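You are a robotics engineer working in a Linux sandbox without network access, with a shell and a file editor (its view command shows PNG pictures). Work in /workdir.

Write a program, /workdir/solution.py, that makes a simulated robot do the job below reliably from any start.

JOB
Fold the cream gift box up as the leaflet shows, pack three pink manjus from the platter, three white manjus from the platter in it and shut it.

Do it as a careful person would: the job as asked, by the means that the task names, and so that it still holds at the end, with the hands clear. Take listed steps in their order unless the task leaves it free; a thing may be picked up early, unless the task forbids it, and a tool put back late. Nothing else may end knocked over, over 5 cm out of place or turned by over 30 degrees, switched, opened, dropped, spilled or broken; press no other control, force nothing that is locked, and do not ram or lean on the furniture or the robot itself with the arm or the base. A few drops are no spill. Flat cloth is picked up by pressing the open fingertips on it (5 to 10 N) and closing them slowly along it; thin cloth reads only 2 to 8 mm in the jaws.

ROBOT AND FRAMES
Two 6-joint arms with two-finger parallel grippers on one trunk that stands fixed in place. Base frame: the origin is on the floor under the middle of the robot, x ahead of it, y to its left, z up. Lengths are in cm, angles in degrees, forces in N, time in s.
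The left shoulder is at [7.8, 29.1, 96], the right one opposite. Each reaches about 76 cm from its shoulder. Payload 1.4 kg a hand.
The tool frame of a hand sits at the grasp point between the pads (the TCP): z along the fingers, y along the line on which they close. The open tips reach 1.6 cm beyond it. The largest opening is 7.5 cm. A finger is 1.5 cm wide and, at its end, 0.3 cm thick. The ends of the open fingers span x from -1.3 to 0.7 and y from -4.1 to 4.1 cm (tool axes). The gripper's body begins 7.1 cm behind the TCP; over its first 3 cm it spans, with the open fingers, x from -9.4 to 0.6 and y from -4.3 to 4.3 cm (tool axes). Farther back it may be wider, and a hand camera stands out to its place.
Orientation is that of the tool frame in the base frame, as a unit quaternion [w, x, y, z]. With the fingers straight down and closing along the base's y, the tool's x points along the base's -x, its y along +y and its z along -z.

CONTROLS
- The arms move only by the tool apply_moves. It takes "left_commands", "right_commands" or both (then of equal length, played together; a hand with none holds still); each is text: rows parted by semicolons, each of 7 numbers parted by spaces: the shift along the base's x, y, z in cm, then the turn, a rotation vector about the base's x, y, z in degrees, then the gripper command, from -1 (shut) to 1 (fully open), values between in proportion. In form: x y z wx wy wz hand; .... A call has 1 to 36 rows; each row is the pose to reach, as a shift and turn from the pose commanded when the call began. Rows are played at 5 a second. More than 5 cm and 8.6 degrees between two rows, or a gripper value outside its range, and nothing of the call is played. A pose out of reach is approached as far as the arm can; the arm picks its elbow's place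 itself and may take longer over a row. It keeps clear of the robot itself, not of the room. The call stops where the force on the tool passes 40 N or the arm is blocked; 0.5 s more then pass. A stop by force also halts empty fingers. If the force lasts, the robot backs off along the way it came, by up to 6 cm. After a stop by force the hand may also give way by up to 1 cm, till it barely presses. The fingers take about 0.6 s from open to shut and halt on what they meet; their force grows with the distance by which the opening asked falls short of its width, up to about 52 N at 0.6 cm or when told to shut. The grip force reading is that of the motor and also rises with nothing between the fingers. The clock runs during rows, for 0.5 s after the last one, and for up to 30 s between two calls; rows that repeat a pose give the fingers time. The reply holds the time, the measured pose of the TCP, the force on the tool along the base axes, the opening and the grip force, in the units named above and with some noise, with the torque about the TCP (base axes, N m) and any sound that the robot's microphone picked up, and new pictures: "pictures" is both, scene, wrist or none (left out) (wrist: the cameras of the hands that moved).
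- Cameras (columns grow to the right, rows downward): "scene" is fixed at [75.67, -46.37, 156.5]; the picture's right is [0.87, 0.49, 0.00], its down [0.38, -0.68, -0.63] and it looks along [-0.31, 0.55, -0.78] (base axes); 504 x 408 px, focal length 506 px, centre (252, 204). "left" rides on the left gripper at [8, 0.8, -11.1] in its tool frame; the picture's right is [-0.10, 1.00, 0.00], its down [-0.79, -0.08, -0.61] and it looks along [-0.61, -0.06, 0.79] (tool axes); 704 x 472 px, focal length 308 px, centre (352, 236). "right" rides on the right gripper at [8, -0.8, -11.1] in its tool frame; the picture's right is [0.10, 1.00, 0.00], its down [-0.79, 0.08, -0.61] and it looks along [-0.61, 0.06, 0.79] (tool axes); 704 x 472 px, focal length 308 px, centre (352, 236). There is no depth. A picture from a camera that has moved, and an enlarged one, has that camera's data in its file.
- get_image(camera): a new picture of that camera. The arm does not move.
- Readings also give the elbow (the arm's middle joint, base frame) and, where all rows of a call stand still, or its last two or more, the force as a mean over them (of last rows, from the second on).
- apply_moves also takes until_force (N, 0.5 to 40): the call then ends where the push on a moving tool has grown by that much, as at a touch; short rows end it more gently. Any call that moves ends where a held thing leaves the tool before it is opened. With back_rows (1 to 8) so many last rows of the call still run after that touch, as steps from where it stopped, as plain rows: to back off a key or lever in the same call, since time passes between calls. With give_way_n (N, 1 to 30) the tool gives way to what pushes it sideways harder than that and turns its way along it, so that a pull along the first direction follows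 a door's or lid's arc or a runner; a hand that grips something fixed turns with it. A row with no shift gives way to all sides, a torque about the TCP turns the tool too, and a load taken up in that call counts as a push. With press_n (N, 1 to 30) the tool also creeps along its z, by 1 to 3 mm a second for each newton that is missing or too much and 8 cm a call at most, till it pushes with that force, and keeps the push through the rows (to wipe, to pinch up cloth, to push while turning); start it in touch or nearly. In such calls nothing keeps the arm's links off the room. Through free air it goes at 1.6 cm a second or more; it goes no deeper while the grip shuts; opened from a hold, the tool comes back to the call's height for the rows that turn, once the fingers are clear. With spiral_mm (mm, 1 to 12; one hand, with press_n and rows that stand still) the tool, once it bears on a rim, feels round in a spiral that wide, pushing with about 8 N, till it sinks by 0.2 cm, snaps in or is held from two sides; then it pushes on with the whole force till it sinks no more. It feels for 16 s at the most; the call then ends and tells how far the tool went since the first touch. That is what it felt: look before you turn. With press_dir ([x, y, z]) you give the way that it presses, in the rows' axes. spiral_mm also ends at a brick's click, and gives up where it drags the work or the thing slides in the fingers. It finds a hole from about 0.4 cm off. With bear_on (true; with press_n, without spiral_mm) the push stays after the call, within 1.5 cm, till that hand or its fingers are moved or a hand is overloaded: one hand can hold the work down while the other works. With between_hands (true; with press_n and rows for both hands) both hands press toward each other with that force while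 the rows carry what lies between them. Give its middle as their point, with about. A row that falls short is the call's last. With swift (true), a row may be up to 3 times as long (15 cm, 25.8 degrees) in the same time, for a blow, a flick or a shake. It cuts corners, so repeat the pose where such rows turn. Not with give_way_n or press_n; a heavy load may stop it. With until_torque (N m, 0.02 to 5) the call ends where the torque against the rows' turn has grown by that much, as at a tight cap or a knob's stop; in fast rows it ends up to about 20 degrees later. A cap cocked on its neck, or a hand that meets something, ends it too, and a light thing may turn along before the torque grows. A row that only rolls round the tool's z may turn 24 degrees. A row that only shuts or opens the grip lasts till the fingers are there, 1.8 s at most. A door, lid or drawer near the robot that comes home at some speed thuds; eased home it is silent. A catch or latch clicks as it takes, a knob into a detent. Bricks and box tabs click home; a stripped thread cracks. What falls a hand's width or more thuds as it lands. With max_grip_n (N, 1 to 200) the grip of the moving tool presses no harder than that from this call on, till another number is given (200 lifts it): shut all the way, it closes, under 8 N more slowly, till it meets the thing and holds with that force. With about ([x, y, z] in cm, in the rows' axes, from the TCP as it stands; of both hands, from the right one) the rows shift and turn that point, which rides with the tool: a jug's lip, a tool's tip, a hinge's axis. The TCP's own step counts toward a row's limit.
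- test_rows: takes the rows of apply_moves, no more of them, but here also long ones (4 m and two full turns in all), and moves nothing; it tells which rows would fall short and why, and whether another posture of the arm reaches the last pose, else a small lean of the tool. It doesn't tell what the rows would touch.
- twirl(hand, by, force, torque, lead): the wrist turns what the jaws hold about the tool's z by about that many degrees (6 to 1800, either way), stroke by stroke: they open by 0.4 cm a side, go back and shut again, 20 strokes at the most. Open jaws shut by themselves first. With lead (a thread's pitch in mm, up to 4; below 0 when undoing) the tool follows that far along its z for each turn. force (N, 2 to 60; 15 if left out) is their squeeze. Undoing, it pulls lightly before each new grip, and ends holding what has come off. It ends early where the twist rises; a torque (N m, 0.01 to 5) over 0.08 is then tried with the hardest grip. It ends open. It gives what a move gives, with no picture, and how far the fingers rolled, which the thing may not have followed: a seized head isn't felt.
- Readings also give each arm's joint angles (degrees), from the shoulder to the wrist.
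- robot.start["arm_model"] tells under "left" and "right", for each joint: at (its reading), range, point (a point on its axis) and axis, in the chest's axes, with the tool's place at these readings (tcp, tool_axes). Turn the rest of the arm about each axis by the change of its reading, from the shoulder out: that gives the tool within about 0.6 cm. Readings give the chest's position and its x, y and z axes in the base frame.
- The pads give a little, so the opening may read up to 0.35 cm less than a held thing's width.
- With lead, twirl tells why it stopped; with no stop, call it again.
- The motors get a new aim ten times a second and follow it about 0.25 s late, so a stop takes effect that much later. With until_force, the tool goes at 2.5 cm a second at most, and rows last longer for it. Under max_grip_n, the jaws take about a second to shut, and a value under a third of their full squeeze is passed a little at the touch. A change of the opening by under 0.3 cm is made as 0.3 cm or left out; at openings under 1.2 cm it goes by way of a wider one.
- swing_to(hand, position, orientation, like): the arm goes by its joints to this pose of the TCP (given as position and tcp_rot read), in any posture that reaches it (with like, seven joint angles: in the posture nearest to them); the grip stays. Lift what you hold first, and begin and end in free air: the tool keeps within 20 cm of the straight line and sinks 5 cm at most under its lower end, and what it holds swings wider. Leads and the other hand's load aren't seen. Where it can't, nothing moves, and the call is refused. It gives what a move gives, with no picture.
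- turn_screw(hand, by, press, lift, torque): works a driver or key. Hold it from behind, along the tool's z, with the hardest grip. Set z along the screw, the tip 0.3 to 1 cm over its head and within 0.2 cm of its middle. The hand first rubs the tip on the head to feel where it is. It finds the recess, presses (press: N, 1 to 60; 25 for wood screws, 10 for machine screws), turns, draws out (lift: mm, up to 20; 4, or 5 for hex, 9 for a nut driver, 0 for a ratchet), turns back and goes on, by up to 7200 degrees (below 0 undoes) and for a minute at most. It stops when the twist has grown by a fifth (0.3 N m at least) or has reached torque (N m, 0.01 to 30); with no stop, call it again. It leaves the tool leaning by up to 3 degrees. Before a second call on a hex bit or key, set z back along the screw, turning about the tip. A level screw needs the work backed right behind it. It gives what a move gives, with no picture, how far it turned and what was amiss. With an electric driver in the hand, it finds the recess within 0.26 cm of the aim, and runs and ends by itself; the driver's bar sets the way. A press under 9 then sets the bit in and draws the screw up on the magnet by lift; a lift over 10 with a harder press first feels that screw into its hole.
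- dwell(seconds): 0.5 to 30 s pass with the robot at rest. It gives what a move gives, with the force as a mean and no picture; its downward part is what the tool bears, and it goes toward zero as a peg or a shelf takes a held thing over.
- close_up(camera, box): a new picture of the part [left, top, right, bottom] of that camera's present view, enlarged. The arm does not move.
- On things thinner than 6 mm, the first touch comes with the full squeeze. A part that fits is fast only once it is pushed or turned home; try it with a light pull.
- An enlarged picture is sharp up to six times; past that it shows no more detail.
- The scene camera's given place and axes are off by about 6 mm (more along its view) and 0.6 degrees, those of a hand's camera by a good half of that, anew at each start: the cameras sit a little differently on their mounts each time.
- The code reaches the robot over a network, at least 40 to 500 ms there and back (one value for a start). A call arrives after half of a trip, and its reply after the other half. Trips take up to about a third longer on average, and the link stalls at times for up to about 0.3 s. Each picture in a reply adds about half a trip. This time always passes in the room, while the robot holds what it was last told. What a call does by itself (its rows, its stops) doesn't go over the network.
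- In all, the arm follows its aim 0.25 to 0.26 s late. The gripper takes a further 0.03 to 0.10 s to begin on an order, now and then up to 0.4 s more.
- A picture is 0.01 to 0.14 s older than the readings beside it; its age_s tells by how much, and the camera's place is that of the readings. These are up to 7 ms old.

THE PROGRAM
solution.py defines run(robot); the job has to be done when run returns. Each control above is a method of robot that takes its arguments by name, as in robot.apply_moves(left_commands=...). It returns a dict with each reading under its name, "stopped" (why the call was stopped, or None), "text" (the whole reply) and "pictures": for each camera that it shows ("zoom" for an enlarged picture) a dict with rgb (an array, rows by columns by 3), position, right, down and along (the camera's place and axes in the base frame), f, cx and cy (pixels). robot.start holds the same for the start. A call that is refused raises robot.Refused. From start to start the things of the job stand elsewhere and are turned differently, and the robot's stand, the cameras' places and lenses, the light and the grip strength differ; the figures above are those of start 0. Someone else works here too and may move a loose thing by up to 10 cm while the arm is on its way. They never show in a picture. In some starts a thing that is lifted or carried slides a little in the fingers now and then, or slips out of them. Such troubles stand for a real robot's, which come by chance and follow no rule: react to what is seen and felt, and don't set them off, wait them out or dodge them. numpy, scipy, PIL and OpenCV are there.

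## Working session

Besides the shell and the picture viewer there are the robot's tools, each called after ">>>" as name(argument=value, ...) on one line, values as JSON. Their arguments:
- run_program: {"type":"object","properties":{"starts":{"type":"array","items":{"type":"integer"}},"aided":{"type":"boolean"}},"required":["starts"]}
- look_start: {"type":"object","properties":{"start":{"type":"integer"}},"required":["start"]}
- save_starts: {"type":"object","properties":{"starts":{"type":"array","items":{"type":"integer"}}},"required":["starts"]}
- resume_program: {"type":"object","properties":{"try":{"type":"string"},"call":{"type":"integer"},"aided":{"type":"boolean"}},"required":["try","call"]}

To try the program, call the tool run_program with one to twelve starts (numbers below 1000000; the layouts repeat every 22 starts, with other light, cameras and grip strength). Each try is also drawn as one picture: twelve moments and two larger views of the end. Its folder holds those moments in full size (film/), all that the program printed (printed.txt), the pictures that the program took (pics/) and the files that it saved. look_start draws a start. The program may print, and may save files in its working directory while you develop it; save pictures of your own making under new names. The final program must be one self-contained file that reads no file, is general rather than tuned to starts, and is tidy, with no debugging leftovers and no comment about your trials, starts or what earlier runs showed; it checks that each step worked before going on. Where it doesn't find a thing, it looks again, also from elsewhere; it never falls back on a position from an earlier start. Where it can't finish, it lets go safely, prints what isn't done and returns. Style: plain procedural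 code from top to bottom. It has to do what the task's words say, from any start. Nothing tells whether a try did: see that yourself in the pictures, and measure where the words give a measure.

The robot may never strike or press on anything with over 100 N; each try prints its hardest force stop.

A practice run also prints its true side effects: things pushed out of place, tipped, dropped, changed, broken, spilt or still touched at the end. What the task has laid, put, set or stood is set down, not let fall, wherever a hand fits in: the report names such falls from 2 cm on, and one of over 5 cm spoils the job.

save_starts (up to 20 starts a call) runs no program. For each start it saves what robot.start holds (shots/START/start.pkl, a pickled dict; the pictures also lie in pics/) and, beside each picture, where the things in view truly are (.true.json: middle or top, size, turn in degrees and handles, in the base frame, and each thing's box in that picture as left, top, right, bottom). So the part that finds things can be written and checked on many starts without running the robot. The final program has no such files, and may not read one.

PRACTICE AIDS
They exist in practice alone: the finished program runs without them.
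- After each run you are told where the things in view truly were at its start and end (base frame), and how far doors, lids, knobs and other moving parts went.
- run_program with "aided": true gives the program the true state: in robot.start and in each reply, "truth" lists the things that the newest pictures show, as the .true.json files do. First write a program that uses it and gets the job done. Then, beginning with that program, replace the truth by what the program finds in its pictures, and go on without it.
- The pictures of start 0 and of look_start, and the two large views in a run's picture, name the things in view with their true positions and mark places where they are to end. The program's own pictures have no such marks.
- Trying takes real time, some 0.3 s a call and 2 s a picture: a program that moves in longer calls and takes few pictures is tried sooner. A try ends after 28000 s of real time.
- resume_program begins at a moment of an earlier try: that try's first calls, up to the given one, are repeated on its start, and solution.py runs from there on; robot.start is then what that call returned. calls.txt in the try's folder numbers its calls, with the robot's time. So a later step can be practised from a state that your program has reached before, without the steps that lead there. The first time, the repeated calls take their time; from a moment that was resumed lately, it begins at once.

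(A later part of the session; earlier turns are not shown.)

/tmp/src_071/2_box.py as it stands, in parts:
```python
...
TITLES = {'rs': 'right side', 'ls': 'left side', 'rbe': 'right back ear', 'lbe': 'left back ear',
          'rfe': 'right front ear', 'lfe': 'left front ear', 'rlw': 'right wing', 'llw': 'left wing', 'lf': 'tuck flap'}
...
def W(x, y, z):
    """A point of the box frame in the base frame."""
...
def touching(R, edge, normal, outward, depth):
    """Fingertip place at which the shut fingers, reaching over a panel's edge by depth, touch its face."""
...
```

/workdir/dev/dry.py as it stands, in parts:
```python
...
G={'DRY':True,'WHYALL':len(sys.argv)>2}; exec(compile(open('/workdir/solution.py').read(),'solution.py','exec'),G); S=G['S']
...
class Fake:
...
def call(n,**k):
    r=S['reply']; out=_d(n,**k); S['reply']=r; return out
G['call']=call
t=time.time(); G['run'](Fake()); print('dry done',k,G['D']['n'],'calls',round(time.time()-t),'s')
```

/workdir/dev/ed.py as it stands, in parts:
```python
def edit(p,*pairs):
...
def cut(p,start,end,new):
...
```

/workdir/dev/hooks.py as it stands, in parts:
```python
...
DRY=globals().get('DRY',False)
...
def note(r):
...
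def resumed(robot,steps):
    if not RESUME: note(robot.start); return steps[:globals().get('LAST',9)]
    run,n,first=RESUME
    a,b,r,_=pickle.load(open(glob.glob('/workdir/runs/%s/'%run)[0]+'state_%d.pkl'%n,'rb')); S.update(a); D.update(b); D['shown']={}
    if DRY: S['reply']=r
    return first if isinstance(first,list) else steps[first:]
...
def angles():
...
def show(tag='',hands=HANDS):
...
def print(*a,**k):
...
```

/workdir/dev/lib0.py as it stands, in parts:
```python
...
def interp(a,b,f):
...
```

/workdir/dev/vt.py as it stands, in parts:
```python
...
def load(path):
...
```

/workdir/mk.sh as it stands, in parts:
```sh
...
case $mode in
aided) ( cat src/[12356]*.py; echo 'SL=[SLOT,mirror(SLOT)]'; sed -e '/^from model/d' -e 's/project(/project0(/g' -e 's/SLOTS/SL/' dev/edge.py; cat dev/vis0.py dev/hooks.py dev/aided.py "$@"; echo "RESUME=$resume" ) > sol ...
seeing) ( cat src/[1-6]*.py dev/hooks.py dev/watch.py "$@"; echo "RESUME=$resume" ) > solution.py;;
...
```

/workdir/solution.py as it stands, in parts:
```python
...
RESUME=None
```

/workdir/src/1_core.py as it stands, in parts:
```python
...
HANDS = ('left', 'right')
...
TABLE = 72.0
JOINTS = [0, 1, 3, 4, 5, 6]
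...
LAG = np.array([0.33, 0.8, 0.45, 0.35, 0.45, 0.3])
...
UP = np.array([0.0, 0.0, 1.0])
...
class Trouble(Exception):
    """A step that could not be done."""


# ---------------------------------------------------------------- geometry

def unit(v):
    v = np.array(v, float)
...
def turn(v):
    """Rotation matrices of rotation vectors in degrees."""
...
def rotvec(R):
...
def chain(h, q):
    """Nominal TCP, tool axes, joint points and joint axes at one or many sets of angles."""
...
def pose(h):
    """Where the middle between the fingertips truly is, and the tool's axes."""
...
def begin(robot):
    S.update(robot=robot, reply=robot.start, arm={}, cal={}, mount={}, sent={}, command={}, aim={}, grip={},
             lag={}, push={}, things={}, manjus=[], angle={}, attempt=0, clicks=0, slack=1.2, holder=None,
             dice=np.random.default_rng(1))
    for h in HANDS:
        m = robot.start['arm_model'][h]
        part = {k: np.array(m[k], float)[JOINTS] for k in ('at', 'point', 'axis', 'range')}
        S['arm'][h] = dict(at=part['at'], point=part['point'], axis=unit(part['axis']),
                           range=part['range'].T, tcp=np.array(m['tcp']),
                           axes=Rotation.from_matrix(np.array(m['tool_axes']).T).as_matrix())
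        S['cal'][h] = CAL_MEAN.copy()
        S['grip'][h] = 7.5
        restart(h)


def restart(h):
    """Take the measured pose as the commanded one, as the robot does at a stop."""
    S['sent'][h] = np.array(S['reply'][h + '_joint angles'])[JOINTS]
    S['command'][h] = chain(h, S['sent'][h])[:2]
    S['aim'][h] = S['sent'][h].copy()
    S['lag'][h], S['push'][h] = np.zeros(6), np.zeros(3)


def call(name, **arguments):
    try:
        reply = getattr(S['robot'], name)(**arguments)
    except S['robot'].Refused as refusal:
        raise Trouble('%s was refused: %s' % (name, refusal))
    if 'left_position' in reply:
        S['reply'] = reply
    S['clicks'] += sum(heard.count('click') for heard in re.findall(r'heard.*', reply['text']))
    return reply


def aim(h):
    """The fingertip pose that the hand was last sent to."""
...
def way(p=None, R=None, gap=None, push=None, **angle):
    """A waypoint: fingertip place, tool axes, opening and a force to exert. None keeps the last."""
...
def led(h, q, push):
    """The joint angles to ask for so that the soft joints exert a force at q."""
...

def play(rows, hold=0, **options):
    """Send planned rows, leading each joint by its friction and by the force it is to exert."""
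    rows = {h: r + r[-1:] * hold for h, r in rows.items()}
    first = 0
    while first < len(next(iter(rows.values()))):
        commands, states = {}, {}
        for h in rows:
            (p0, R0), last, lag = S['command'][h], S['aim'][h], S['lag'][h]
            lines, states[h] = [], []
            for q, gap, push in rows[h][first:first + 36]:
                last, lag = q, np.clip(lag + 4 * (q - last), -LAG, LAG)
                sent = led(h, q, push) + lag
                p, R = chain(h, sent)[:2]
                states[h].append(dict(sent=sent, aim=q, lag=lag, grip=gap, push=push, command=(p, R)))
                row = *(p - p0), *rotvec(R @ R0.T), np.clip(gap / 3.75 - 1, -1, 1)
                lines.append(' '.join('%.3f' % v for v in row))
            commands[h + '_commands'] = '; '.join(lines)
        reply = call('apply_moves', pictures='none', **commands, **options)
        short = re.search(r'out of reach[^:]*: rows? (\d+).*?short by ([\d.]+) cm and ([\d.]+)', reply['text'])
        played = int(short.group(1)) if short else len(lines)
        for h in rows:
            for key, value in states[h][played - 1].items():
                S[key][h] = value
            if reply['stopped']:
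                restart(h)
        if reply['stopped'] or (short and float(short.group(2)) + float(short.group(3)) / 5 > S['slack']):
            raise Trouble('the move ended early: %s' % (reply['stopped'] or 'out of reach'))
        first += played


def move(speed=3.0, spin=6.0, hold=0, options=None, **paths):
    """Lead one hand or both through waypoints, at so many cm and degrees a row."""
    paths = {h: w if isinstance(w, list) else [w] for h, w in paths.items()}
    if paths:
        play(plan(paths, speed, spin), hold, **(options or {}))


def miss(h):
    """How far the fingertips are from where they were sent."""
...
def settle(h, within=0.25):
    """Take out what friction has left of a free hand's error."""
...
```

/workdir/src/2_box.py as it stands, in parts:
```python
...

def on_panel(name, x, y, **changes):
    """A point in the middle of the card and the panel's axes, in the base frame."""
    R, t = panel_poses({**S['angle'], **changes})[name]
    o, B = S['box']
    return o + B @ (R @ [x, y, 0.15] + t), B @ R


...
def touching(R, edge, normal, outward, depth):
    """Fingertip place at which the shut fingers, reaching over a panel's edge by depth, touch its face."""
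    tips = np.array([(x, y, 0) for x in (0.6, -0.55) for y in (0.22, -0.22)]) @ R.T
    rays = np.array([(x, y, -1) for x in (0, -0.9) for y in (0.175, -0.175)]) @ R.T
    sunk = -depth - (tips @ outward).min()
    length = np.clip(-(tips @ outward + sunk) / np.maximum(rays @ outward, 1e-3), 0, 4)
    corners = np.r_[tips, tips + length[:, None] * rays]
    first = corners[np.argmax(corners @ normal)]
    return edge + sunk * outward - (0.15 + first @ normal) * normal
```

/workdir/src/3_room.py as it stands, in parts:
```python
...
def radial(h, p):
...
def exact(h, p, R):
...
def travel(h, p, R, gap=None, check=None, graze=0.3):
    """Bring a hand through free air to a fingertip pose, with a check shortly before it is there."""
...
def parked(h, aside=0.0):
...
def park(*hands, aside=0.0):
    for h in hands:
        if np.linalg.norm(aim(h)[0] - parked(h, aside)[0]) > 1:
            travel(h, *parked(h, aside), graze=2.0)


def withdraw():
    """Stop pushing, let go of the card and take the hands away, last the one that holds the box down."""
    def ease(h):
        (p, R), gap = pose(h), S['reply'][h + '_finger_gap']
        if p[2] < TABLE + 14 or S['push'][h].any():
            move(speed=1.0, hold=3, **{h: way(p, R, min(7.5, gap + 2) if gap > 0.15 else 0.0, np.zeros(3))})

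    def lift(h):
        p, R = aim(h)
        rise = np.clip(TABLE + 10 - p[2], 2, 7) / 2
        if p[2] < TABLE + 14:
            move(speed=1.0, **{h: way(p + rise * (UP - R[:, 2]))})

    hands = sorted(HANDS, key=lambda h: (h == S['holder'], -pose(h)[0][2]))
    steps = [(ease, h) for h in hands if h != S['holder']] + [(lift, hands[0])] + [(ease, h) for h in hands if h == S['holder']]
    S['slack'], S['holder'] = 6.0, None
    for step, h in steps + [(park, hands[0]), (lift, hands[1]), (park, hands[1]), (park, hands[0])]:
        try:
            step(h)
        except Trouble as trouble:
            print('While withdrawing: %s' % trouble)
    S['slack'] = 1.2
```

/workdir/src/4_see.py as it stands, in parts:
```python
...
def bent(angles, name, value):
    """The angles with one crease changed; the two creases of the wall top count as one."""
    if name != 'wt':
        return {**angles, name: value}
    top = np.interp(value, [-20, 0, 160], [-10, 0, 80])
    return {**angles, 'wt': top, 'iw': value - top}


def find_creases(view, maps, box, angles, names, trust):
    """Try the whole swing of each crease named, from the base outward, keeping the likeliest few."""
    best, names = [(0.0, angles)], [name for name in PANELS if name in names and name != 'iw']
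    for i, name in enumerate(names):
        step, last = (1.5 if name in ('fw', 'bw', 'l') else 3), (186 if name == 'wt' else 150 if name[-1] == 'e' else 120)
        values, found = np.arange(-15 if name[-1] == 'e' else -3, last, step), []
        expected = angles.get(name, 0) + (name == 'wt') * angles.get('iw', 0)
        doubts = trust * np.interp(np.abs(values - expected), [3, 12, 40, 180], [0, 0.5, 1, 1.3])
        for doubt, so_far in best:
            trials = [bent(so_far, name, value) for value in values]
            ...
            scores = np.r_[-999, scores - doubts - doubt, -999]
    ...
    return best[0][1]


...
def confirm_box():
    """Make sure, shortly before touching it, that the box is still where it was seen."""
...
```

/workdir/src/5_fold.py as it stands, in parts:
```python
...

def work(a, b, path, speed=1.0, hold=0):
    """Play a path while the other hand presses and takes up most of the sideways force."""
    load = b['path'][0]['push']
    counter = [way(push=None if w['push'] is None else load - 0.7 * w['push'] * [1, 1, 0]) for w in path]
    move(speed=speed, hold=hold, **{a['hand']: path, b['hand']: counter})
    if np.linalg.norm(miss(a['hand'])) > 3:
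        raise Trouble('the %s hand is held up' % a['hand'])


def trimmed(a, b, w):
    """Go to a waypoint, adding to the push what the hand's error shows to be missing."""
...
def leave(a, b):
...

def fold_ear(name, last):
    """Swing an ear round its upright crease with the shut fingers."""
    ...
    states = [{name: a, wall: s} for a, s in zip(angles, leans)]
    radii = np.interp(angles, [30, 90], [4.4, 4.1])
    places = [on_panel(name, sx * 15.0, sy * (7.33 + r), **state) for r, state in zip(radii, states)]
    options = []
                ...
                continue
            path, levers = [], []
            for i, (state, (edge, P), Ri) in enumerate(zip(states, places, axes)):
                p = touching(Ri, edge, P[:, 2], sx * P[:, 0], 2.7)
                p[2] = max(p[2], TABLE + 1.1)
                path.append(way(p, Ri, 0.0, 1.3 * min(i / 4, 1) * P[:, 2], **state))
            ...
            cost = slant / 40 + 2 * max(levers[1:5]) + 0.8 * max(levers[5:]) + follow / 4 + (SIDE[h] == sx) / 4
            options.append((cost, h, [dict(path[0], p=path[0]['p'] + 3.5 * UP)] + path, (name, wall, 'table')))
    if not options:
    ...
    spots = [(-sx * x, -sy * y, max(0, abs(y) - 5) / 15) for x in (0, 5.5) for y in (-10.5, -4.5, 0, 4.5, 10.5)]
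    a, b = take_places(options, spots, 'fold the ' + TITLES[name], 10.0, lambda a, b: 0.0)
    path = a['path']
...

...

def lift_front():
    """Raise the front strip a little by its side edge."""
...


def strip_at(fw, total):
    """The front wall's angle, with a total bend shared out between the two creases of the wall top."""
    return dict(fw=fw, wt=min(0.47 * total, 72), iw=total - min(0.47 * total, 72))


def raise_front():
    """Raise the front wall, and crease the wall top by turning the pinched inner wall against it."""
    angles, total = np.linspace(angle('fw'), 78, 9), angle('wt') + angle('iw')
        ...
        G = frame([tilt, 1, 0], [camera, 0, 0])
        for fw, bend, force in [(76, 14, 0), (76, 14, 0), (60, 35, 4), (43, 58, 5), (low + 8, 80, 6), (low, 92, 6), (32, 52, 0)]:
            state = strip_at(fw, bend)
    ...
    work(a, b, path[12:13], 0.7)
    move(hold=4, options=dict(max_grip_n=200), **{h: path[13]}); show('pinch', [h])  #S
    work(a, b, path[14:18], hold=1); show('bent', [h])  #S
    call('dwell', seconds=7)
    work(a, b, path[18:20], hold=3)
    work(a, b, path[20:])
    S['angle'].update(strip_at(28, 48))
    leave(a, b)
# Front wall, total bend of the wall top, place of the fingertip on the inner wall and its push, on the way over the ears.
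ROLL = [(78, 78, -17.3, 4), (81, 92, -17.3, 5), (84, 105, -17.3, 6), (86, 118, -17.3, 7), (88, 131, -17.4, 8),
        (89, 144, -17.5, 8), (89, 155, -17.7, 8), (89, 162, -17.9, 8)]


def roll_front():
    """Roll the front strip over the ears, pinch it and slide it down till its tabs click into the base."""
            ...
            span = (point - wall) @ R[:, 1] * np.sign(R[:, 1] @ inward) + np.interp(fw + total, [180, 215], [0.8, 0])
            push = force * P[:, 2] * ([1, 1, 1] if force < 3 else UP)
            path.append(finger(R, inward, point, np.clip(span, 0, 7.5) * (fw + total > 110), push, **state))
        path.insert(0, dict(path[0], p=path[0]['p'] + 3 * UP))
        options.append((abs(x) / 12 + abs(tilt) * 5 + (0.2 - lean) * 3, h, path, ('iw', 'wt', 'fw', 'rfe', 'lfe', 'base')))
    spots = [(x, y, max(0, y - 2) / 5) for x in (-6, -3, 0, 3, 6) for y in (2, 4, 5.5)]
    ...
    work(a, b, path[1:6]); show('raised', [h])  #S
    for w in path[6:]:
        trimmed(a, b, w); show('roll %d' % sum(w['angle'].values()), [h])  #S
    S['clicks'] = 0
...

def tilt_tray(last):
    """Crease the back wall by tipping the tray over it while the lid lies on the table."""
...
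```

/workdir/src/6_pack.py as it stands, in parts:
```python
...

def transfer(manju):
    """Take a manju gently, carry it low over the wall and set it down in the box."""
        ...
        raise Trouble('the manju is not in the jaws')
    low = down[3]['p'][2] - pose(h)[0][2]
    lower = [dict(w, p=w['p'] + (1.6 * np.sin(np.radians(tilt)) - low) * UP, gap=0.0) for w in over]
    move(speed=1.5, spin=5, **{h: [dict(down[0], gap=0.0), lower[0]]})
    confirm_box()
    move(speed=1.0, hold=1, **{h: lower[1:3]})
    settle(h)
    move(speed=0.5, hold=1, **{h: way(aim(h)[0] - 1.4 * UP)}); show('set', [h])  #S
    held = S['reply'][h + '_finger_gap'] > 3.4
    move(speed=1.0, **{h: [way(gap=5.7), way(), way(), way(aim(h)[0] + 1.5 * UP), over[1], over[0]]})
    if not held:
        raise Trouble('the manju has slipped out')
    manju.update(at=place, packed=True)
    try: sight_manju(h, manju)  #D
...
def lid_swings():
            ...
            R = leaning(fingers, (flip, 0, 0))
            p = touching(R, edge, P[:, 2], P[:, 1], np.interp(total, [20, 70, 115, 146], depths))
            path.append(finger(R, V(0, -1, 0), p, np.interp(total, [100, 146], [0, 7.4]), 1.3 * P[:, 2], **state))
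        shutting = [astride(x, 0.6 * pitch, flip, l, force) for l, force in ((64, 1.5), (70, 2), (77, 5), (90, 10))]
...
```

View /workdir/runs/072_start5/film.png

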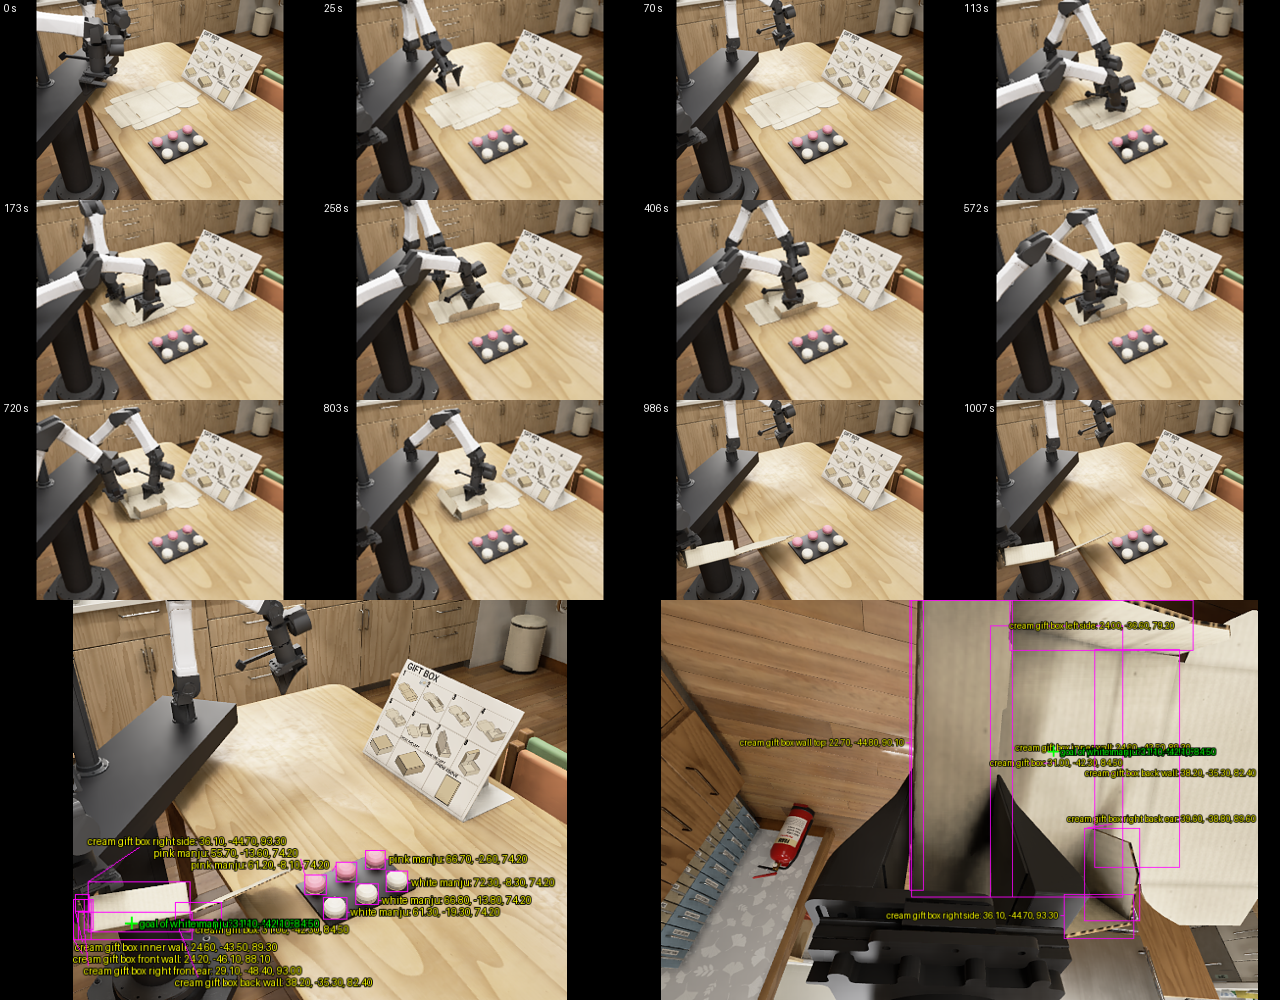

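```bash
cd /workdir
python3 - <<'E'
import pickle,numpy as np
np.set_printoptions(precision=2,suppress=True)
for n in (251,280,303,332):
    S,D,r,_=pickle.load(open(f'runs/072_start13/state_{n}.pkl','rb'))
    for h in ('left','right'):
        print(n,h,np.array(r[h+'_joint angles'])[[0,1,3,4,5,6]]-S['sent'][h], np.array(r[h+'_position'])-S['command'][h][0])
E
for s in 0 5 8 13; do echo == $s; sed '/lift the front/,$d' runs/072_start$s/log.txt | grep "look\|Trying\|While\|#\|over" | cut -c1-125 | sed 's/ F\[[^]]*\]//; s/ q0\.[89][0-9]//'; done; sed -n '/raise the front/,/roll the front/p' runs/072_start{5,8}/log.txt | cut -c1-150| head -20
```

```text
251 left [ 0.52  0.27 -0.37  0.78 -0.16  0.37] [ 0.13 -0.37  0.01]
251 right [ 0.38  1.01 -0.85  0.2  -0.    0.48] [ 0.37 -0.01 -0.03]
280 left [ 0.92  0.97  1.23 -2.72  0.84  0.17] [ 0.41  0.03 -0.85]
280 right [-0.42 -0.19  0.75 -0.5  -0.1  -0.42] [-0.23  0.01 -0.26]
303 left [ 0.92  0.97  1.13 -2.82  0.64  0.37] [ 0.53  0.03 -0.81]
303 right [-0.12  0.51 -0.05 -0.2   0.1  -0.22] [ 0.01 -0.09 -0.17]
332 left [-0.08  0.47  2.03 -3.42 -0.66 -0.13] [ 0.28  0.04 -1.  ]
332 right [ 0.88  1.61  2.95 -4.2  -0.    0.48] [ 0.2   0.36 -1.72]
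== 0
 = [45] look u16.7 v40.0 -46 e[0. 0.] -0
[56] over L [-5.3 -1.7 2.5] e[0. 0.3 0.2] g3.8 lfe=-7 ls=138 lbe=-7 box[0.9 0. ]-0
 = [62] look u16.8 v40.0 -46 e[-0. -0.] -0 ls82
 = [71] look u17.4 v36.4 -45 e[-0.1 0.1] -0
[82] over R [5.3 -6.1 2.6] e[-0.1 -0.1 0.3] g3.9 rfe=-8 rs=139 box[0.8 0. ]-0
 = [88] look u17.5 v36.5 -45 e[-0.1 0. ] -0 rs84
 = [97] look u19.0 v38.0 -45 e[-0.1 0. ] -1
[105] over L [-9.7 -6.2 3.5] e[-1.7 -1.8 0.2] g0.0 lfe=51 rfe=-1 rs=83 box[1.4 1.6]-8
 = [111] look u19.5 v39.6 -53 e[-0. 0.1] -0 lfe28
 = [120] look u19.1 v38.2 -45 e[-0.1 -0. ] -1
[128] over L [-8.7 -5.2 3.3] e[-1. -0.7 -0.1] g0.0 lfe=160 ls=73 box[0.9 0.1]-1
 = [134] look u19.1 v38.2 -46 e[-0. 0.1] -0 ls71 lfe96
[142] over R [8.5 -4.2 3.3] e[0.2 -0. -0. ] g0.0 ls=72 rfe=147 rs=71 box[0.9 0. ]-0
 = [148] look u19.1 v38.2 -46 e[-0. 0.1] -0 rs72 rfe89
[156] over L [-9.1 3.7 2.9] e[-0.6 -0.3 -0.2] g0.0 lfe=95 rfe=88 lbe=165 box[0.9 0. ]-0
 = [162] look u19.1 v38.2 -46 e[-0. 0.1] -0 lbe97
[170] over L [9. 3.9 3.1] e[0.4 -0.1 -0.1] g0.0 rs=76 rbe=162 box[0.8 0.1]-0
 = [176] look u19.0 v38.3 -45 e[-0. 0.] -1 rs76 rbe96
[184] over L [-8.1 0.1 3.8] e[0.1 0.1 -0.1] g3.8 ls=91 lbe=98 rbe=96 box[0.9 0. ]-1
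 = [189] look u19.0 v38.3 -45 e[-0. 0.] -1 ls83
[197] over R [8.3 -6. 3.7] e[0.1 -0. -0.2] g3.8 ls=83 rs=92 box[0.9 0. ]-1
 = [202] look u19.0 v38.3 -45 e[-0. 0.] -1 rs85
== 5
 = [45] look u19.8 v37.2 -42 e[0. 0.] 0
[56] over L [-5.5 0.2 2.5] e[-0.1 0.2 0.1] g3.8 lfe=-6 ls=138 lbe=-6 box[1.  1.2]0
 = [62] look u19.9 v37.2 -43 e[ 0. -0.] 1 ls82
 = [71] look u17.6 v36.1 -45 e[0. 0.] -0
[82] over R [5.1 -6. 2.5] e[-0.2 -0. 0.2] g3.8 rfe=-5 rs=137 box[0.8 1.2]-0
 = [88] look u17.7 v36.2 -45 e[ 0. -0.] -0 rs83
 = [97] look u19.0 v37.6 -45 e[0. 0.] 1
   # 105 left hand out of reach, approached as far as the arm can: row 1 (row 1: the arm would meet the other arm; short by 0
   # 106 left hand out of reach, approached as far as the arm can: row 1 (row 1: the arm would meet the other arm; short by 0
[107] over L [-9.3 -6.7 3.3] e[-1.6 -2.2 -0.1] g0.0 lfe=52 rfe=-1 rs=82 box[1.5 2.4]-6
   # 109 left hand out of reach, approached as far as the arm can: row 7 (row 7: the arm would meet the other arm; short by 0
 = [114] look u19.6 v38.8 -52 e[0. 0.] 1 lfe28
 = [123] look u18.8 v37.6 -45 e[0. 0.] 0
[131] over L [-9.1 -4.9 3.5] e[-1.2 -0.6 0.2] g0.0 lfe=159 ls=71 box[0.9 1.3]0
 = [137] look u18.8 v37.6 -46 e[0. 0.] 1 ls76/71 lfe95
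[145] over R [8.2 -5.8 2.6] e[0.4 -1.2 -0.8] g0.0 rfe=140 rs=69 box[0.9 1.3]1
 = [151] look u18.8 v37.6 -45 e[0. 0.] 0 rs74 ls70 rfe85
[159] over L [-8.8 4.6 3.5] e[-0.6 0.4 0.3] g0.0 lfe=94 ls=72 rfe=83 lbe=161 rs=73 box[0.9 1.3]0
 = [165] look u18.8 v37.6 -45 e[0. 0.1] 0 lbe95
[173] over L [8.9 4. 3.4] e[0.3 0.1 0.3] g0.0 rs=75 rbe=157 box[0.9 1.3]0
 = [179] look u18.8 v37.6 -45 e[0. 0.1] 0 rbe92
[187] over L [-8.4 0.2 4. ] e[-0.2 0.2 0.1] g3.7 ls=89 lbe=95 rbe=93 box[0.9 1.3]0
 = [192] look u18.8 v37.6 -45 e[0. 0.] 0 ls82
[200] over R [8.3 -6.3 3.4] e[0.1 -0.3 -0.5] g3.8 ls=83 rs=90 box[0.9 1.3]0
 = [205] look u18.8 v37.6 -45 e[0. 0.1] 0 rs84
== 8
 = [45] look u22.7 v39.9 -49 e[0. 0.] -1
[56] over L [-5.2 -0.1 2.6] e[0.1 -0.1 0.3] g3.8 lfe=-8 ls=139 lbe=-8 box[ 0.3 -0.4]-1
 = [62] look u22.8 v40.1 -49 e[ 0. -0.] -1 ls82
 = [71] look u17.7 v36.1 -45 e[0.1 0. ] 0
[82] over R [5.2 -6. 2.7] e[-0.1 -0. 0.4] g3.8 rfe=-7 rs=138 box[ 0.2 -0.4]0
 = [88] look u17.8 v36.3 -45 e[ 0. -0.] 0 rs84
 = [97] look u18.9 v38.0 -45 e[ 0.1 -0. ] -1
[106] over R [-8.5 -4.7 3. ] e[-0.4 -0.5 -0.3] g0.0 lfe=138 ls=69 rbe=-1 box[ 0.2 -0.4]-1
 = [112] look u18.9 v38.1 -45 e[0.1 0. ] -1 ls70 lfe83
[120] over R [-9.3 -3.5 3. ] e[-0.2 0.2 -0. ] g0.0 lfe=157 box[ 0.2 -0.4]-1
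 = [126] look u18.9 v38.1 -45 e[0.1 0. ] -1 ls66 lfe95
[134] over R [8.6 -3.9 3.5] e[0.3 0.3 0.1] g0.0 rfe=149 rs=70 box[ 0.2 -0.4]-1
 = [140] look u18.9 v38.1 -45 e[0.1 0. ] -1 rs71 rfe90
[148] over L [-9.1 4.2 3.2] e[-0.6 0.1 -0.1] g0.0 lfe=94 rfe=88 lbe=166 box[ 0.2 -0.4]-1
 = [154] look u18.9 v38.1 -45 e[0.1 0. ] -1 lbe99
[162] over L [9.2 4. 3.5] e[0.7 -0. 0.1] g0.0 rs=77 rbe=162 box[ 0.2 -0.4]0
 = [168] look u18.9 v38.1 -45 e[0.1 0. ] 0 rs77 rbe95
[176] over L [-8.2 0.2 3.8] e[-0.1 0.2 -0.1] g3.8 ls=90 lbe=99 rbe=96 box[ 0.2 -0.4]0
 = [181] look u18.9 v38.1 -45 e[0.1 0. ] 0 ls82
[189] over R [8.2 -6.1 3.7] e[0. -0.1 -0.1] g3.8 ls=84 rfe=87 rs=92 box[ 0.2 -0.4]0
 = [194] look u18.9 v38.1 -45 e[0.1 0. ] 0 rs85
== 13
 = [48] look u14.8 v37.2 -45 e[0. 0.] 0
[59] over L [-5.5 2.1 2.4] e[-0.1 0.1 0.1] g3.8 lfe=-6 ls=138 lbe=-6 box[1.1 1.1]-1
 = [65] look u14.9 v37.2 -46 e[ 0. -0.] -0 ls82
 = [74] look u17.4 v36.2 -45 e[ 0. -0.] 0
[85] over R [5.3 -6.2 2.4] e[-0. -0.2 0.1] g3.9 rfe=-6 rs=138 box[0.9 1.2]0
 = [91] look u17.3 v36.2 -45 e[0.1 0. ] 0 rs83
 = [100] look u18.9 v37.4 -45 e[ 0.1 -0. ] 0
[108] over L [-8.9 -6.2 3.8] e[-0.9 -1.8 0.5] g0.0 lfe=90 rfe=-1 ls=85 rs=82 rbe=-1 box[1.5 2.5]-7
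 = [114] look u19.4 v38.7 -52 e[ 0. -0.1] 0 lfe53
 = [123] look u19.2 v37.3 -45 e[0.1 0. ] 0
[131] over L [-8.8 -4.3 3. ] e[-0.6 -0.1 -0.1] g0.0 lfe=148 ls=64 box[1.  1.2]0
 = [137] look u19.2 v37.3 -45 e[0.1 0. ] 0 ls72 lfe88
[145] over R [8.1 -5.5 2.7] e[0.4 -1. -0.7] g0.0 lfe=87 rfe=137 ls=70 rs=68 box[1.  1.2]0
 = [151] look u19.2 v37.4 -45 e[0.1 0. ] 0 rs74 rfe83
[159] over R [8.8 -3.9 2.8] e[0.2 -0. -0.2] g0.0 rfe=156 rs=69 box[1.  1.2]0
 = [165] look u19.2 v37.4 -45 e[0.1 0. ] 0 rs70 rfe95
[173] over L [-9.2 3.8 3. ] e[-0.7 -0.2 -0.1] g0.0 rfe=93 lbe=167 box[1.  1.2]0
 = [179] look u19.2 v37.4 -45 e[0.1 0. ] 0 lbe99
[187] over L [9.3 4. 3.5] e[0.7 0. 0.2] g0.0 rs=75 rbe=161 box[1.  1.2]0
 = [193] look u19.2 v37.4 -45 e[ 0. -0.] 0 rs76 rbe95
[201] over L [-8.1 0.1 3.8] e[0. 0.1 0. ] g3.7 ls=91 lbe=99 rbe=96 box[1.  1.1]0
 = [206] look u19.2 v37.4 -45 e[ 0. -0.] 0 ls82
[214] over R [8.3 -6. 3.7] e[0.1 0. -0.2] g3.8 rfe=89 ls=83 rs=90 box[1.  1.1]0
 = [219] look u19.2 v37.4 -45 e[ 0. -0.] 0 rs84 rfe90
Trying to raise the front wall: the right hand is held up
 = [220] look u18.8 v37.6 -46 q0.90 e[0. 0.1] 0 fw2 wt1
   @ 221 cpu 70 wall 1131
 > lift the front r c1.5 rs1.7 p[8. -15. 3.] z[-0.1 -0. ] l c0.6 lbe1.6 p[-2. -3. 0.] z[0.1 -0.2]
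[228] up R [6. -14.3 5.1] e[-0.5 -0.1 -0.1] F[7. -5. -3.] g6.6 fw=35 wt=3 iw=2 box[0.9 1.2]0
 = [234] look u18.8 v37.6 -47 q0.87 e[-0.1 -0. ] 1 fw13 wt1
   @ 235 cpu 76 wall 1226
 > raise the front r c0.5 rfe2.3 p[2. -16. 6.] z[0. 0.2] l c1.6 lbe2.3 p[0. 4. 0.] z[0.1 -0.2]
[241] over R [2.4 -5.6 9.1] e[-0.1 -0. 0.2] F[0. -5. 1.] g6.5 fw=77 wt=7 iw=6 rfe=87 box[0.8 1.2]1
[243] pinch R [2.4 -9.3 7.3] e[-0.1 -0.3 -0.2] F[1. -1. 0.] g0.2 fw=70 wt=10 iw=10 rfe=85 box[0.8 1.2]1
[244] bent R [2.3 -12.7 3.5] e[-0.2 -0.4 -0.3] F[0. 2. 2.] g0.2 fw=18 wt=11 iw=79 rfe=83 box[0.8 1.2]1
Trying to raise the front wall: apply_moves was refused: row 1 steps farther than a row can; nothing moved
While withdrawing: the right hand cannot reach [33.   3.7 81.8]
 = [251] look u18.8 v37.6 -47 q0.87 e[-0.1 0. ] 1 fw30 wt24 iw24
   @ 252 cpu 85 wall 1361
 > roll the front r c0.2 table1.3 p[2. -16. 9.] z[0. 0.2] l c0.4 lbe1.3 p[-3. 2. 0.] z[0.1 -0.2]
 > raise the front r c0.7 robot2.7 p[-0. -16. 5.] z[0. 0.2] l c1.7 lbe2.4 p[-0. 4. 0.] z[0.1 -0.2]
[215] over R [-0.3 -5.9 9.1] e[-0.3 -0.3 0.3] F[-0. -7. -0.] g6.5 iw=7 wt=8 fw=73 box[ 0.3 -0.5]-1
[217] pinch R [0.1 -9.4 7.5] e[0.1 -0.4 -0.1] F[-0. -1. 0.] g0.2 iw=11 wt=12 fw=68 box[ 0.3 -0.5]-1
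[218] bent R [0.2 -13.1 2.8] e[0.2 -0.3 -0.4] F[2. 3. 4.] g0.2 iw=82 fw=7 box[ 0.3 -0.5]-1
```

```bash
cd /workdir; grep -B3 -A2 "Trying to raise the front wall: the right" runs/072_start5/log.txt | cut -c1-150; cd dev; cat > /tmp/e.py <<'E'
from ed import *
C='src/1_core.py'
edit(C,'''    """A step that could not be done."""
''','''    """A step that could not be done."""


class Slip(Trouble):
    """What lay between the fingers has left them."""
''',"holder=None,\n             dice","holder=None,\n             unsure=set(), dice")
cut(C,'def restart(','def call(','''def restart(h, moved=None):
    """Take the measured pose as the commanded one, as the robot does at a stop."""
    S['sent'][h] = np.array(S['reply'][h + '_joint angles'])[JOINTS] if moved is None else moved
    S['command'][h] = chain(h, S['sent'][h])[:2]
    S['aim'][h] = S['sent'][h].copy()
    S['lag'][h], S['push'][h] = np.zeros(6), np.zeros(3)


def reset_command(h):
    """A stop leaves the commanded pose known only roughly; in free air, tell the robot what it is to be."""
    if h in S['unsure']:
        S['unsure'].remove(h)
        p, R = S['command'][h]
        call('swing_to', hand=h, position=p.tolist(), orientation=np.roll(Rotation.from_matrix(R).as_quat(), 1).tolist(),
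             like=list(S['reply'][h + '_joint angles']))
        print('   reset', h, miss(h))  #D


''')
cut(C,'def play(','def move(','''def asked(rows):
    """What to ask for in each row: the joints are led by their friction and force, in steps that a row allows."""
    last = {h: {key: S[key][h] for key in ('aim', 'lag', 'command')} for h in rows}
    for row in zip(*rows.values()):
        goal = {}
        for h, (q, gap, push) in zip(rows, row):
            lag = np.clip(last[h]['lag'] + 4 * (q - last[h]['aim']), -LAG, LAG)
            sent = led(h, q, push) + lag
            goal[h] = dict(sent=sent, aim=q, lag=lag, grip=gap, push=push, command=chain(h, sent)[:2])
        steps = {h: between(last[h]['command'], goal[h]['command']) for h in rows}
        n = int(max(max(np.linalg.norm(shift) / 4.8, np.linalg.norm(spin) / 8.3) for shift, spin in steps.values())) + 1
        for f in np.arange(1, n + 1) / n:
            yield {h: dict(goal[h], command=(last[h]['command'][0] + f * shift, turn(f * spin) @ last[h]['command'][1]))
                   for h, (shift, spin) in steps.items()}
        last = goal


def between(start, end):
    """The shift and the turn from one pose to another."""
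    return end[0] - start[0], rotvec(end[1] @ start[1].T)


def play(rows, hold=0, **options):
    """Send planned rows, and keep track of what the robot takes as commanded."""
    waiting = list(asked({h: r + r[-1:] * hold for h, r in rows.items()}))
    while waiting:
        batch, commands = waiting[:36], {}
        for h in rows:
            lines = [np.r_[(*between(S['command'][h], row[h]['command']), np.clip(row[h]['grip'] / 3.75 - 1, -1, 1))] for row in batch]
            commands[h + '_commands'] = '; '.join(' '.join('%.3f' % v for v in line) for line in lines)
        lagging = {h: np.array(S['reply'][h + '_joint angles'])[JOINTS] - S['aim'][h] for h in rows}
        aims = [dict(S['aim'])] * 3 + [{h: row[h]['aim'] for h in rows} for row in batch]
        reply = call('apply_moves', pictures='none', **commands, **options)
        short = re.search(r'out of reach[^:]*: rows? (\\d+).*?short by ([\\d.]+) cm and ([\\d.]+)', reply['text'])
        slip = re.search(r'row (\\d+).*held thing left', reply['stopped'] or '')
        played = int((slip or short).group(1)) if slip or short else len(batch)
        for h in rows:
            for key, value in batch[played - 1][h].items():
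                S[key][h] = value
            if reply['stopped']:
                restart(h, aims[played][h] + lagging[h] if slip else None)
                S['unsure'].add(h)
        if slip:
            raise Slip('what was held has left the fingers')
        if reply['stopped'] or (short and float(short.group(2)) + float(short.group(3)) / 5 > S['slack']):
            raise Trouble('the move ended early: %s' % (reply['stopped'] or 'out of reach'))
        waiting = waiting[played:]


''')
edit(C,"def restart(h, moved=None):","def restart(h, measured=None):","[JOINTS] if moved is None else moved","[JOINTS] if measured is None else measured")
R='src/3_room.py'
edit(R,"""            travel(h, *parked(h, aside), graze=2.0)
""","""            travel(h, *parked(h, aside), graze=2.0)
        reset_command(h)
""")
cut(R,'def withdraw(',None,'''def withdraw():
    """Stop pushing, let go of the card and take the hands away, last the one that holds the box down."""
    def press(h):
        if not S['push'][h].any():
            move(**{h: way(push=-10 * UP)})

    def ease(h):
        (p, R), gap = pose(h), S['reply'][h + '_finger_gap']
        wide = min(7.5, gap + (4 if holder else 2)) * (gap > 0.15)
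        if p[2] < TABLE + 14 or S['push'][h].any():
            move(speed=1.0, hold=3, **{h: way(p, R, wide, np.zeros(3))})

    def lift(h):
        p, R = aim(h)
        rise = np.clip(TABLE + 11 - p[2], 2, 8)
        ends = [p + rise * (unit(UP - R[:, 2]) - back * radial(h, p)) for back in (0, 0.3, 0.6)]
        for end in [end for end in ends if p[2] < TABLE + 14 and exact(h, end, R) is not None][:1]:
            move(speed=1.0, **{h: way(end)})

    holder, S['holder'], S['slack'] = S['holder'], None, 6.0
    first, second = sorted(HANDS, key=lambda h: (h == holder, -pose(h)[0][2]))
    steps = [(press if holder else ease, second), (ease, first), (lift, first), (park, first)]
    for step, h in steps + [(ease, second)] * bool(holder) + [(lift, second), (park, second), (park, first)]:
        try:
            step(h)
        except Trouble as trouble:
            print('While withdrawing: %s' % trouble)
    S['slack'] = 1.2
''')
edit('src/2_box.py','''touch its face."""''','''touch its face; and the point of touch."""''',
"    return edge + sunk * outward - (0.15 + first @ normal) * normal","    place = edge + sunk * outward - (0.15 + first @ normal) * normal\n    return place, place + first",
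"def on_panel(",'''def strip_at(fw, total):
    """The front wall's angle, with a total bend shared out between the two creases of the wall top."""
    top = np.interp(total, [-20, 0, 130, 180], [-5, 0, 12, 66])
    return dict(fw=fw, wt=top, iw=total - top)


def on_panel(''')
cut('src/4_see.py',"    if name != 'wt':\n        return {**angles, name: value}","def find_creases","""    return {**angles, **(strip_at(angles.get('fw', 0), value) if name == 'wt' else {name: value})}


""")
F='src/5_fold.py'
cut(F,"def strip_at(","def raise_front","")
edit(F,"""def work(a, b, path, speed=1.0, hold=0):
    \"\"\"Play a path while the other hand presses and takes up most of the sideways force.\"\"\"
    load = b['path'][0]['push']
    counter = [way(push=None if w['push'] is None else load - 0.7 * w['push'] * [1, 1, 0]) for w in path]
    move(speed=speed, hold=hold, **{a['hand']: path, b['hand']: counter})
""","""def work(a, b, path, speed=1.0, hold=0, **options):
    \"\"\"Play a path while the other hand presses and takes up most of the sideways force.\"\"\"
    load = b['path'][0]['push']
    counter = [way(push=None if w['push'] is None else load - 0.7 * w['push'] * [1, 1, 0]) for w in path]
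    for again in (True, True, True, False):
        try:
            move(speed=speed, hold=hold, options=options, **{a['hand']: path, b['hand']: counter})
            break
        except Slip:
            show('slip')  #D
            if not again or len(path) > 1:
                raise
""",
"radii = np.interp(angles, [30, 90], [4.4, 4.1])\n    places = [on_panel(name, sx * 15.0, sy * (7.33 + r), **state) for r, state in zip(radii, states)]",
"places = [on_panel(name, sx * 15.0, sy * 11.6, **state) for state in states]",
"""            path, levers = [], []
""","""            path, levers, inner = [], [], []
""",
"""                p = touching(Ri, edge, P[:, 2], sx * P[:, 0], 2.7)
""","""                p, contact = touching(Ri, edge, P[:, 2], sx * P[:, 0], 2.7)
                inner.append(sy * (edge - contact) @ P[:, 1])
                p += np.clip(inner[-1], -0.2, 0.7) * sy * P[:, 1]
""",
"            options.append((cost, h, [dict(path[0], p=path[0]['p'] + 3.5 * UP)]","            cost += 1.5 * max(0, max(inner[1:7]) - 1.2)\n            options.append((cost, h, [dict(path[0], p=path[0]['p'] + 3.5 * UP)]",
"'fold the ' + TITLES[name], 10.0, lambda","'fold the ' + TITLES[name], 14.0, lambda",
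"(32, 52, 0)]:","(30, 60, 0)]:","S['angle'].update(strip_at(28, 48))","S['angle'].update(strip_at(26, 55))",
"    work(a, b, path[18:20], hold=3)\n    work(a, b, path[20:])","    for w in path[18:]:\n        work(a, b, [w], hold=2)",
"    move(hold=4, options=dict(max_grip_n=200), **{h: path[13]}); show('pinch', [h])  #S","    work(a, b, path[13:14], 3.0, 4, max_grip_n=200); show('pinch', [h])  #S",
"""ROLL = [(78, 78, -17.3, 4), (81, 92, -17.3, 5), (84, 105, -17.3, 6), (86, 118, -17.3, 7), (88, 131, -17.4, 8),
        (89, 144, -17.5, 8), (89, 155, -17.7, 8), (89, 162, -17.9, 8)]""","""ROLL = [(80, 88, -17.3, 3), (84, 103, -17.3, 4), (87, 118, -17.3, 6), (89, 131, -17.3, 8), (90, 144, -17.3, 10), (90, 155, -17.3, 10)]""",
"        path.insert(0, dict(path[0], p=path[0]['p'] + 3 * UP))\n","        path = [dict(path[0], p=path[0]['p'] + 3 * UP)] + path + [way(W(x, -7.2, 1.9), R, 0.0, -24 * UP, **strip_at(90, 180))]\n",
"[1, 1, 1] if force < 3 else UP","[1, 1, 1] if force < 2.5 else UP")
cut(F,"    for w in path[6:]:\n        trimmed","def tilt_tray",'''    for w in path[6:-1]:
        trimmed(a, b, w); show('roll %d' % sum(w['angle'].values()), [h])  #S
    S['clicks'] = 0
    for grip, pull in ((200, -3), (200, 2), (12, 4), (200, 4)):
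        if S['reply'][h + '_finger_gap'] > 1.15:
            work(a, b, [dict(path[-1], p=path[-1]['p'] + 0.3 * UP, push=pull * UP)], hold=5, max_grip_n=grip); show('pinch', [h])  #S
    if S['reply'][h + '_finger_gap'] > 1.15:
        raise Trouble('the inner wall does not close')
    for force in (0, 10, 17, 24, 28):
        if S['clicks'] < 2:
            work(a, b, [dict(path[-1], push=-force * UP)], hold=3, max_grip_n=18); show('down', [h])  #S
    if S['clicks'] < 2:
        raise Trouble('the tabs do not click')
    S['angle'].update(fw=90, wt=80, iw=100, rs=90, ls=90, rfe=90, lfe=90)
    work(a, b, [way(push=np.zeros(3))])
    work(a, b, [way(gap=3.2)], hold=3, max_grip_n=200)
    work(a, b, [way(aim(h)[0] + 7 * UP)])
    leave(a, b)


''')
P='src/6_pack.py'
edit(P,"np.interp(total, [20, 70, 115, 146], depths))\n","np.interp(total, [20, 70, 115, 146], depths))[0]\n")
cut(P,"    low = down[3]['p'][2] - pose(h)[0][2]","    manju.update(at=place",'''    low = down[3]['p'][2] - pose(h)[0][2]
    move(speed=1.5, spin=5, **{h: [dict(down[0], gap=0.0), dict(over[0], gap=0.0)]})
    try:
        confirm_box()
    except Trouble:
        move(speed=1.5, spin=5, **{h: dict(down[0], gap=0.0)})
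        set_down(h, down, -low)
        raise
    set_down(h, over, 1.6 * np.sin(np.radians(tilt)) - low)
''')
edit(P,"def transfer(",'''def set_down(h, path, above):
    """Lower the manju along a path till it stands, let go of it and rise again."""
    move(speed=1.0, hold=1, **{h: [dict(w, p=w['p'] + above * UP, gap=0.0) for w in path[1:3]]})
    settle(h)
    move(speed=0.5, hold=1, **{h: way(aim(h)[0] - 1.4 * UP)}); show('set', [h])  #S
    held = S['reply'][h + '_finger_gap'] > 3.4
    move(hold=3, **{h: way(gap=path[0]['gap'])})
    move(speed=1.0, options=dict(max_grip_n=200), **{h: [way(aim(h)[0] + 1.5 * UP), path[1], path[0]]})
    if not held:
        raise Trouble('the manju has slipped out')


def transfer(''')
edit('dev/hooks.py',"""    if not RESUME: note(robot.start); return steps[:globals().get('LAST',9)]
    run,n,first=RESUME
    a,b,r,_=pickle.load(open(glob.glob('/workdir/runs/%s/'%run)[0]+'state_%d.pkl'%n,'rb')); S.update(a); D.update(b); D['shown']={}
""","""    if not RESUME or (robot.start['clock']<1 and not DRY): note(robot.start); return steps[:globals().get('LAST',9)]
    for run,n,first in RESUME if isinstance(RESUME,list) else [RESUME]:
        a,b,r,_=pickle.load(open(glob.glob('/workdir/runs/%s/'%run)[0]+'state_%d.pkl'%n,'rb'))
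        if np.abs(np.subtract(r['right_joint angles'],robot.start['right_joint angles'])).max()<0.5 and abs(r['clock']-robot.start['clock'])<8: break
    S.update(a); D.update(b); D['shown']={}
""")
edit('dev/dry.py',"S['reply']=r; return out","S['reply']=r; S['clicks']+=2; return out")
E
PYTHONPATH=. python3 /tmp/e.py && cd .. && ./mk.sh seeing && cat > dev/t6.py <<'E'
"""t6.py start : which hands/costs the planner finds for ops at several work poses"""
import sys,re
src=open('/workdir/dev/dry.py').read().replace("t=time.time(); G['run']","#")
args=sys.argv[2:]; sys.argv=sys.argv[:2]; exec(src)
import builtins
G['begin'](Fake()); G['note'](st); _p=G['print']; G['print']=lambda *a,**k:None; G['survey']()
class Got(Exception): pass
def dbg(what,*o): raise Got(' '.join(f"{a['hand'][0]}{a['cost']:.1f}/{a['room']:.1f}" for a in o))
G['debug']=dbg
base=dict(ls=82,rs=84); ears=dict(base,lfe=92,rfe=92,lbe=95,rbe=95)
ops=[('lfe',base,lambda:G['fold_ear']('lfe',150)),('rfe',dict(base,lfe=92),lambda:G['fold_ear']('rfe',150)),('lbe',dict(base,lfe=92,rfe=92),lambda:G['fold_ear']('lbe',154)),('rbe',dict(ears,rbe=0),lambda:G['fold_ear']('rbe',154)),
 ('nl',dict(ears,ls=72),lambda:G['fold_up']('ls',94)),('nr',dict(ears,rs=75),lambda:G['fold_up']('rs',94)),('lift',ears,G['lift_front']),('raise',dict(ears,fw=12),G['raise_front']),('roll',dict(ears,fw=26,wt=3,iw=53),G['roll_front'])]
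for a in args:
    u,v=map(float,a.split(',')); out=''
    for name,ang,f in ops:
        S['box']=G['BEARING']@[u,v,72],G['BEARING']; S['angle']=dict(ang)
        try: f()
        except Got as g: out+=f' {name}:{g};'
        except G['Trouble'] as g: out+=f' {name}:NONE;'
    print(a,out)
E
cd dev; (OMP_NUM_THREADS=1 python3 t6.py 0 19.5,37 22,37 24,37 > /tmp/a.txt 2>&1 &  OMP_NUM_THREADS=1 python3 t6.py 0 19.5,39.5 22,39.5 17,37 > /tmp/b.txt 2>&1; wait); cat /tmp/a.txt /tmp/b.txt
```

```text
 = [205] look u18.8 v37.6 -45 q0.92 e[0. 0.1] 0 rs84
   @ 206 cpu 63 wall 1036
 > lift the front r c1.0 rs1.6 p[8. -15. 3.] z[-0.1 -0. ] l c0.5 lbe1.8 p[-2. -3. 0.] z[0.1 -0.2]
Trying to raise the front wall: the right hand is held up
 = [220] look u18.8 v37.6 -46 q0.90 e[0. 0.1] 0 fw2 wt1
   @ 221 cpu 70 wall 1131
19.5,37  lfe:l6.4/0.1 r0.6/1.5; rfe:r4.7/1.5 l0.0/1.5; lbe:l2.3/1.5 r0.6/1.5; rbe:l5.5/1.5 r0.8/1.5; nl:l0.0/1.5 r0.2/1.5; nr:r1.5/1.5 l0.3/1.5; lift:r1.0/1.5 l0.9/1.2; raise:r0.0/1.5 l0.8/1.3; roll:r0.2/1.5 l0.4/1.4;
22,37  lfe:l5.9/0.6 r0.6/1.5; rfe:r4.5/1.5 l0.0/1.5; lbe:l2.7/1.5 r0.1/1.5; rbe:l6.7/1.5 r0.9/1.5; nl:l0.0/1.5 r0.2/1.5; nr:r1.5/1.5 l0.3/1.5; lift:r1.0/1.5 l0.6/1.5; raise:r0.0/1.5 l0.8/1.2; roll:r0.2/1.5 l0.4/1.3;
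24,37  lfe:l4.3/0.4 r0.7/0.9; rfe:r4.3/1.5 l0.0/1.5; lbe:l2.7/1.5 r0.1/1.5; rbe:l7.1/1.5 r0.9/1.5; nl:l0.0/1.5 r0.2/1.5; nr:r1.5/1.5 l0.4/1.5; lift:r1.0/1.5 l0.6/1.5; raise:r0.0/1.5 l0.8/1.1; roll:r0.2/1.5 l0.4/1.3;
19.5,39.5  lfe:l6.0/0.6 r0.6/1.5; rfe:r4.7/1.5 l0.0/1.5; lbe:l2.3/1.5 r0.6/1.5; rbe:l6.3/1.5 r0.9/1.5; nl:l0.0/1.5 r0.2/1.5; nr:r2.5/1.5 l0.3/1.5; lift:r1.0/1.5 l0.5/1.5; raise:r0.3/1.5 l0.8/1.5; roll:r0.0/1.5 l0.4/1.3;
22,39.5  lfe:l4.2/0.8 r0.8/1.5; rfe:r4.5/1.5 l0.0/1.5; lbe:l2.3/1.5 r0.6/1.5; rbe:l6.6/1.5 r0.9/1.5; nl:l0.0/1.5 r0.2/1.5; nr:r2.5/1.5 l0.3/1.5; lift:r1.0/1.5 l0.5/1.5; raise:r0.3/1.5 l0.8/1.4; roll:r0.2/1.5 l0.4/1.3;
17,37  lfe:l8.5/0.0 r1.1/-0.1; rfe:r4.6/1.5 l0.0/1.5; lbe:l2.6/1.5 r0.2/1.5; rbe:l4.9/1.5 r0.9/1.5; nl:l0.0/1.5 r0.2/1.5; nr:r1.3/1.5 l0.3/1.5; lift:r1.0/1.5 l0.5/1.5; raise:r0.0/0.6 l0.8/1.4; roll:r0.2/1.5 l0.4/1.3;
```

```bash
cd /workdir; python3 - <<'E'
import json,numpy as np
for k in range(22):
    t=json.load(open(f'shots/{k}/pics/000_scene.true.json'))['things']
    b=[x for x in t if x['name']=='cream gift box'][0]; M=np.array([x['centre'] for x in t if 'manju' in x['name']])
    uv=lambda p:((p[0]-p[1])/2**.5,(p[0]+p[1])/2**.5)
    W=np.array([x['centre'] for x in t if 'white manju' in x['name']])
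    d=np.hypot(W[:,0]-6,W[:,1]+30).max()
    print(k,'box %.0f,%.0f'%uv(b['centre']),int(b['yaw']),'plat %.0f,%.0f'%uv(M.mean(0)),len(M),'far %.0f'%d,end=' | ' if k%2==0 else '\n')
E
```

```text
0 box 18,40 -46 plat 48,38 6 far 68 | 1 box 14,39 -50 plat 43,38 6 far 66
2 box 22,39 -40 plat 53,38 6 far 70 | 3 box 18,44 -45 plat 48,43 6 far 72
4 box 9,40 -49 plat 43,38 6 far 66 | 5 box 21,38 -42 plat 53,38 6 far 70
6 box 6,39 -54 plat 38,38 6 far 64 | 7 box 10,38 -45 plat 38,38 6 far 64
8 box 23,39 -50 plat 53,38 6 far 70 | 9 box 15,38 -44 plat 43,38 6 far 66
10 box 16,39 -50 plat 48,38 6 far 68 | 11 box 13,40 -45 plat 43,38 6 far 66
12 box 14,40 -44 plat 43,38 6 far 66 | 13 box 16,38 -45 plat 43,38 6 far 66
14 box 20,38 -45 plat 48,38 6 far 68 | 15 box 17,39 -39 plat 48,38 6 far 68
16 box 21,40 -60 plat 53,38 6 far 70 | 17 box 21,38 -48 plat 48,37 6 far 68
18 box 11,51 -43 plat 43,48 6 far 75 | 19 box 21,39 -45 plat 48,38 6 far 68
20 box 5,45 -33 plat 38,43 6 far 69 | 21 box 8,45 -56 plat 38,43 6 far 69
```

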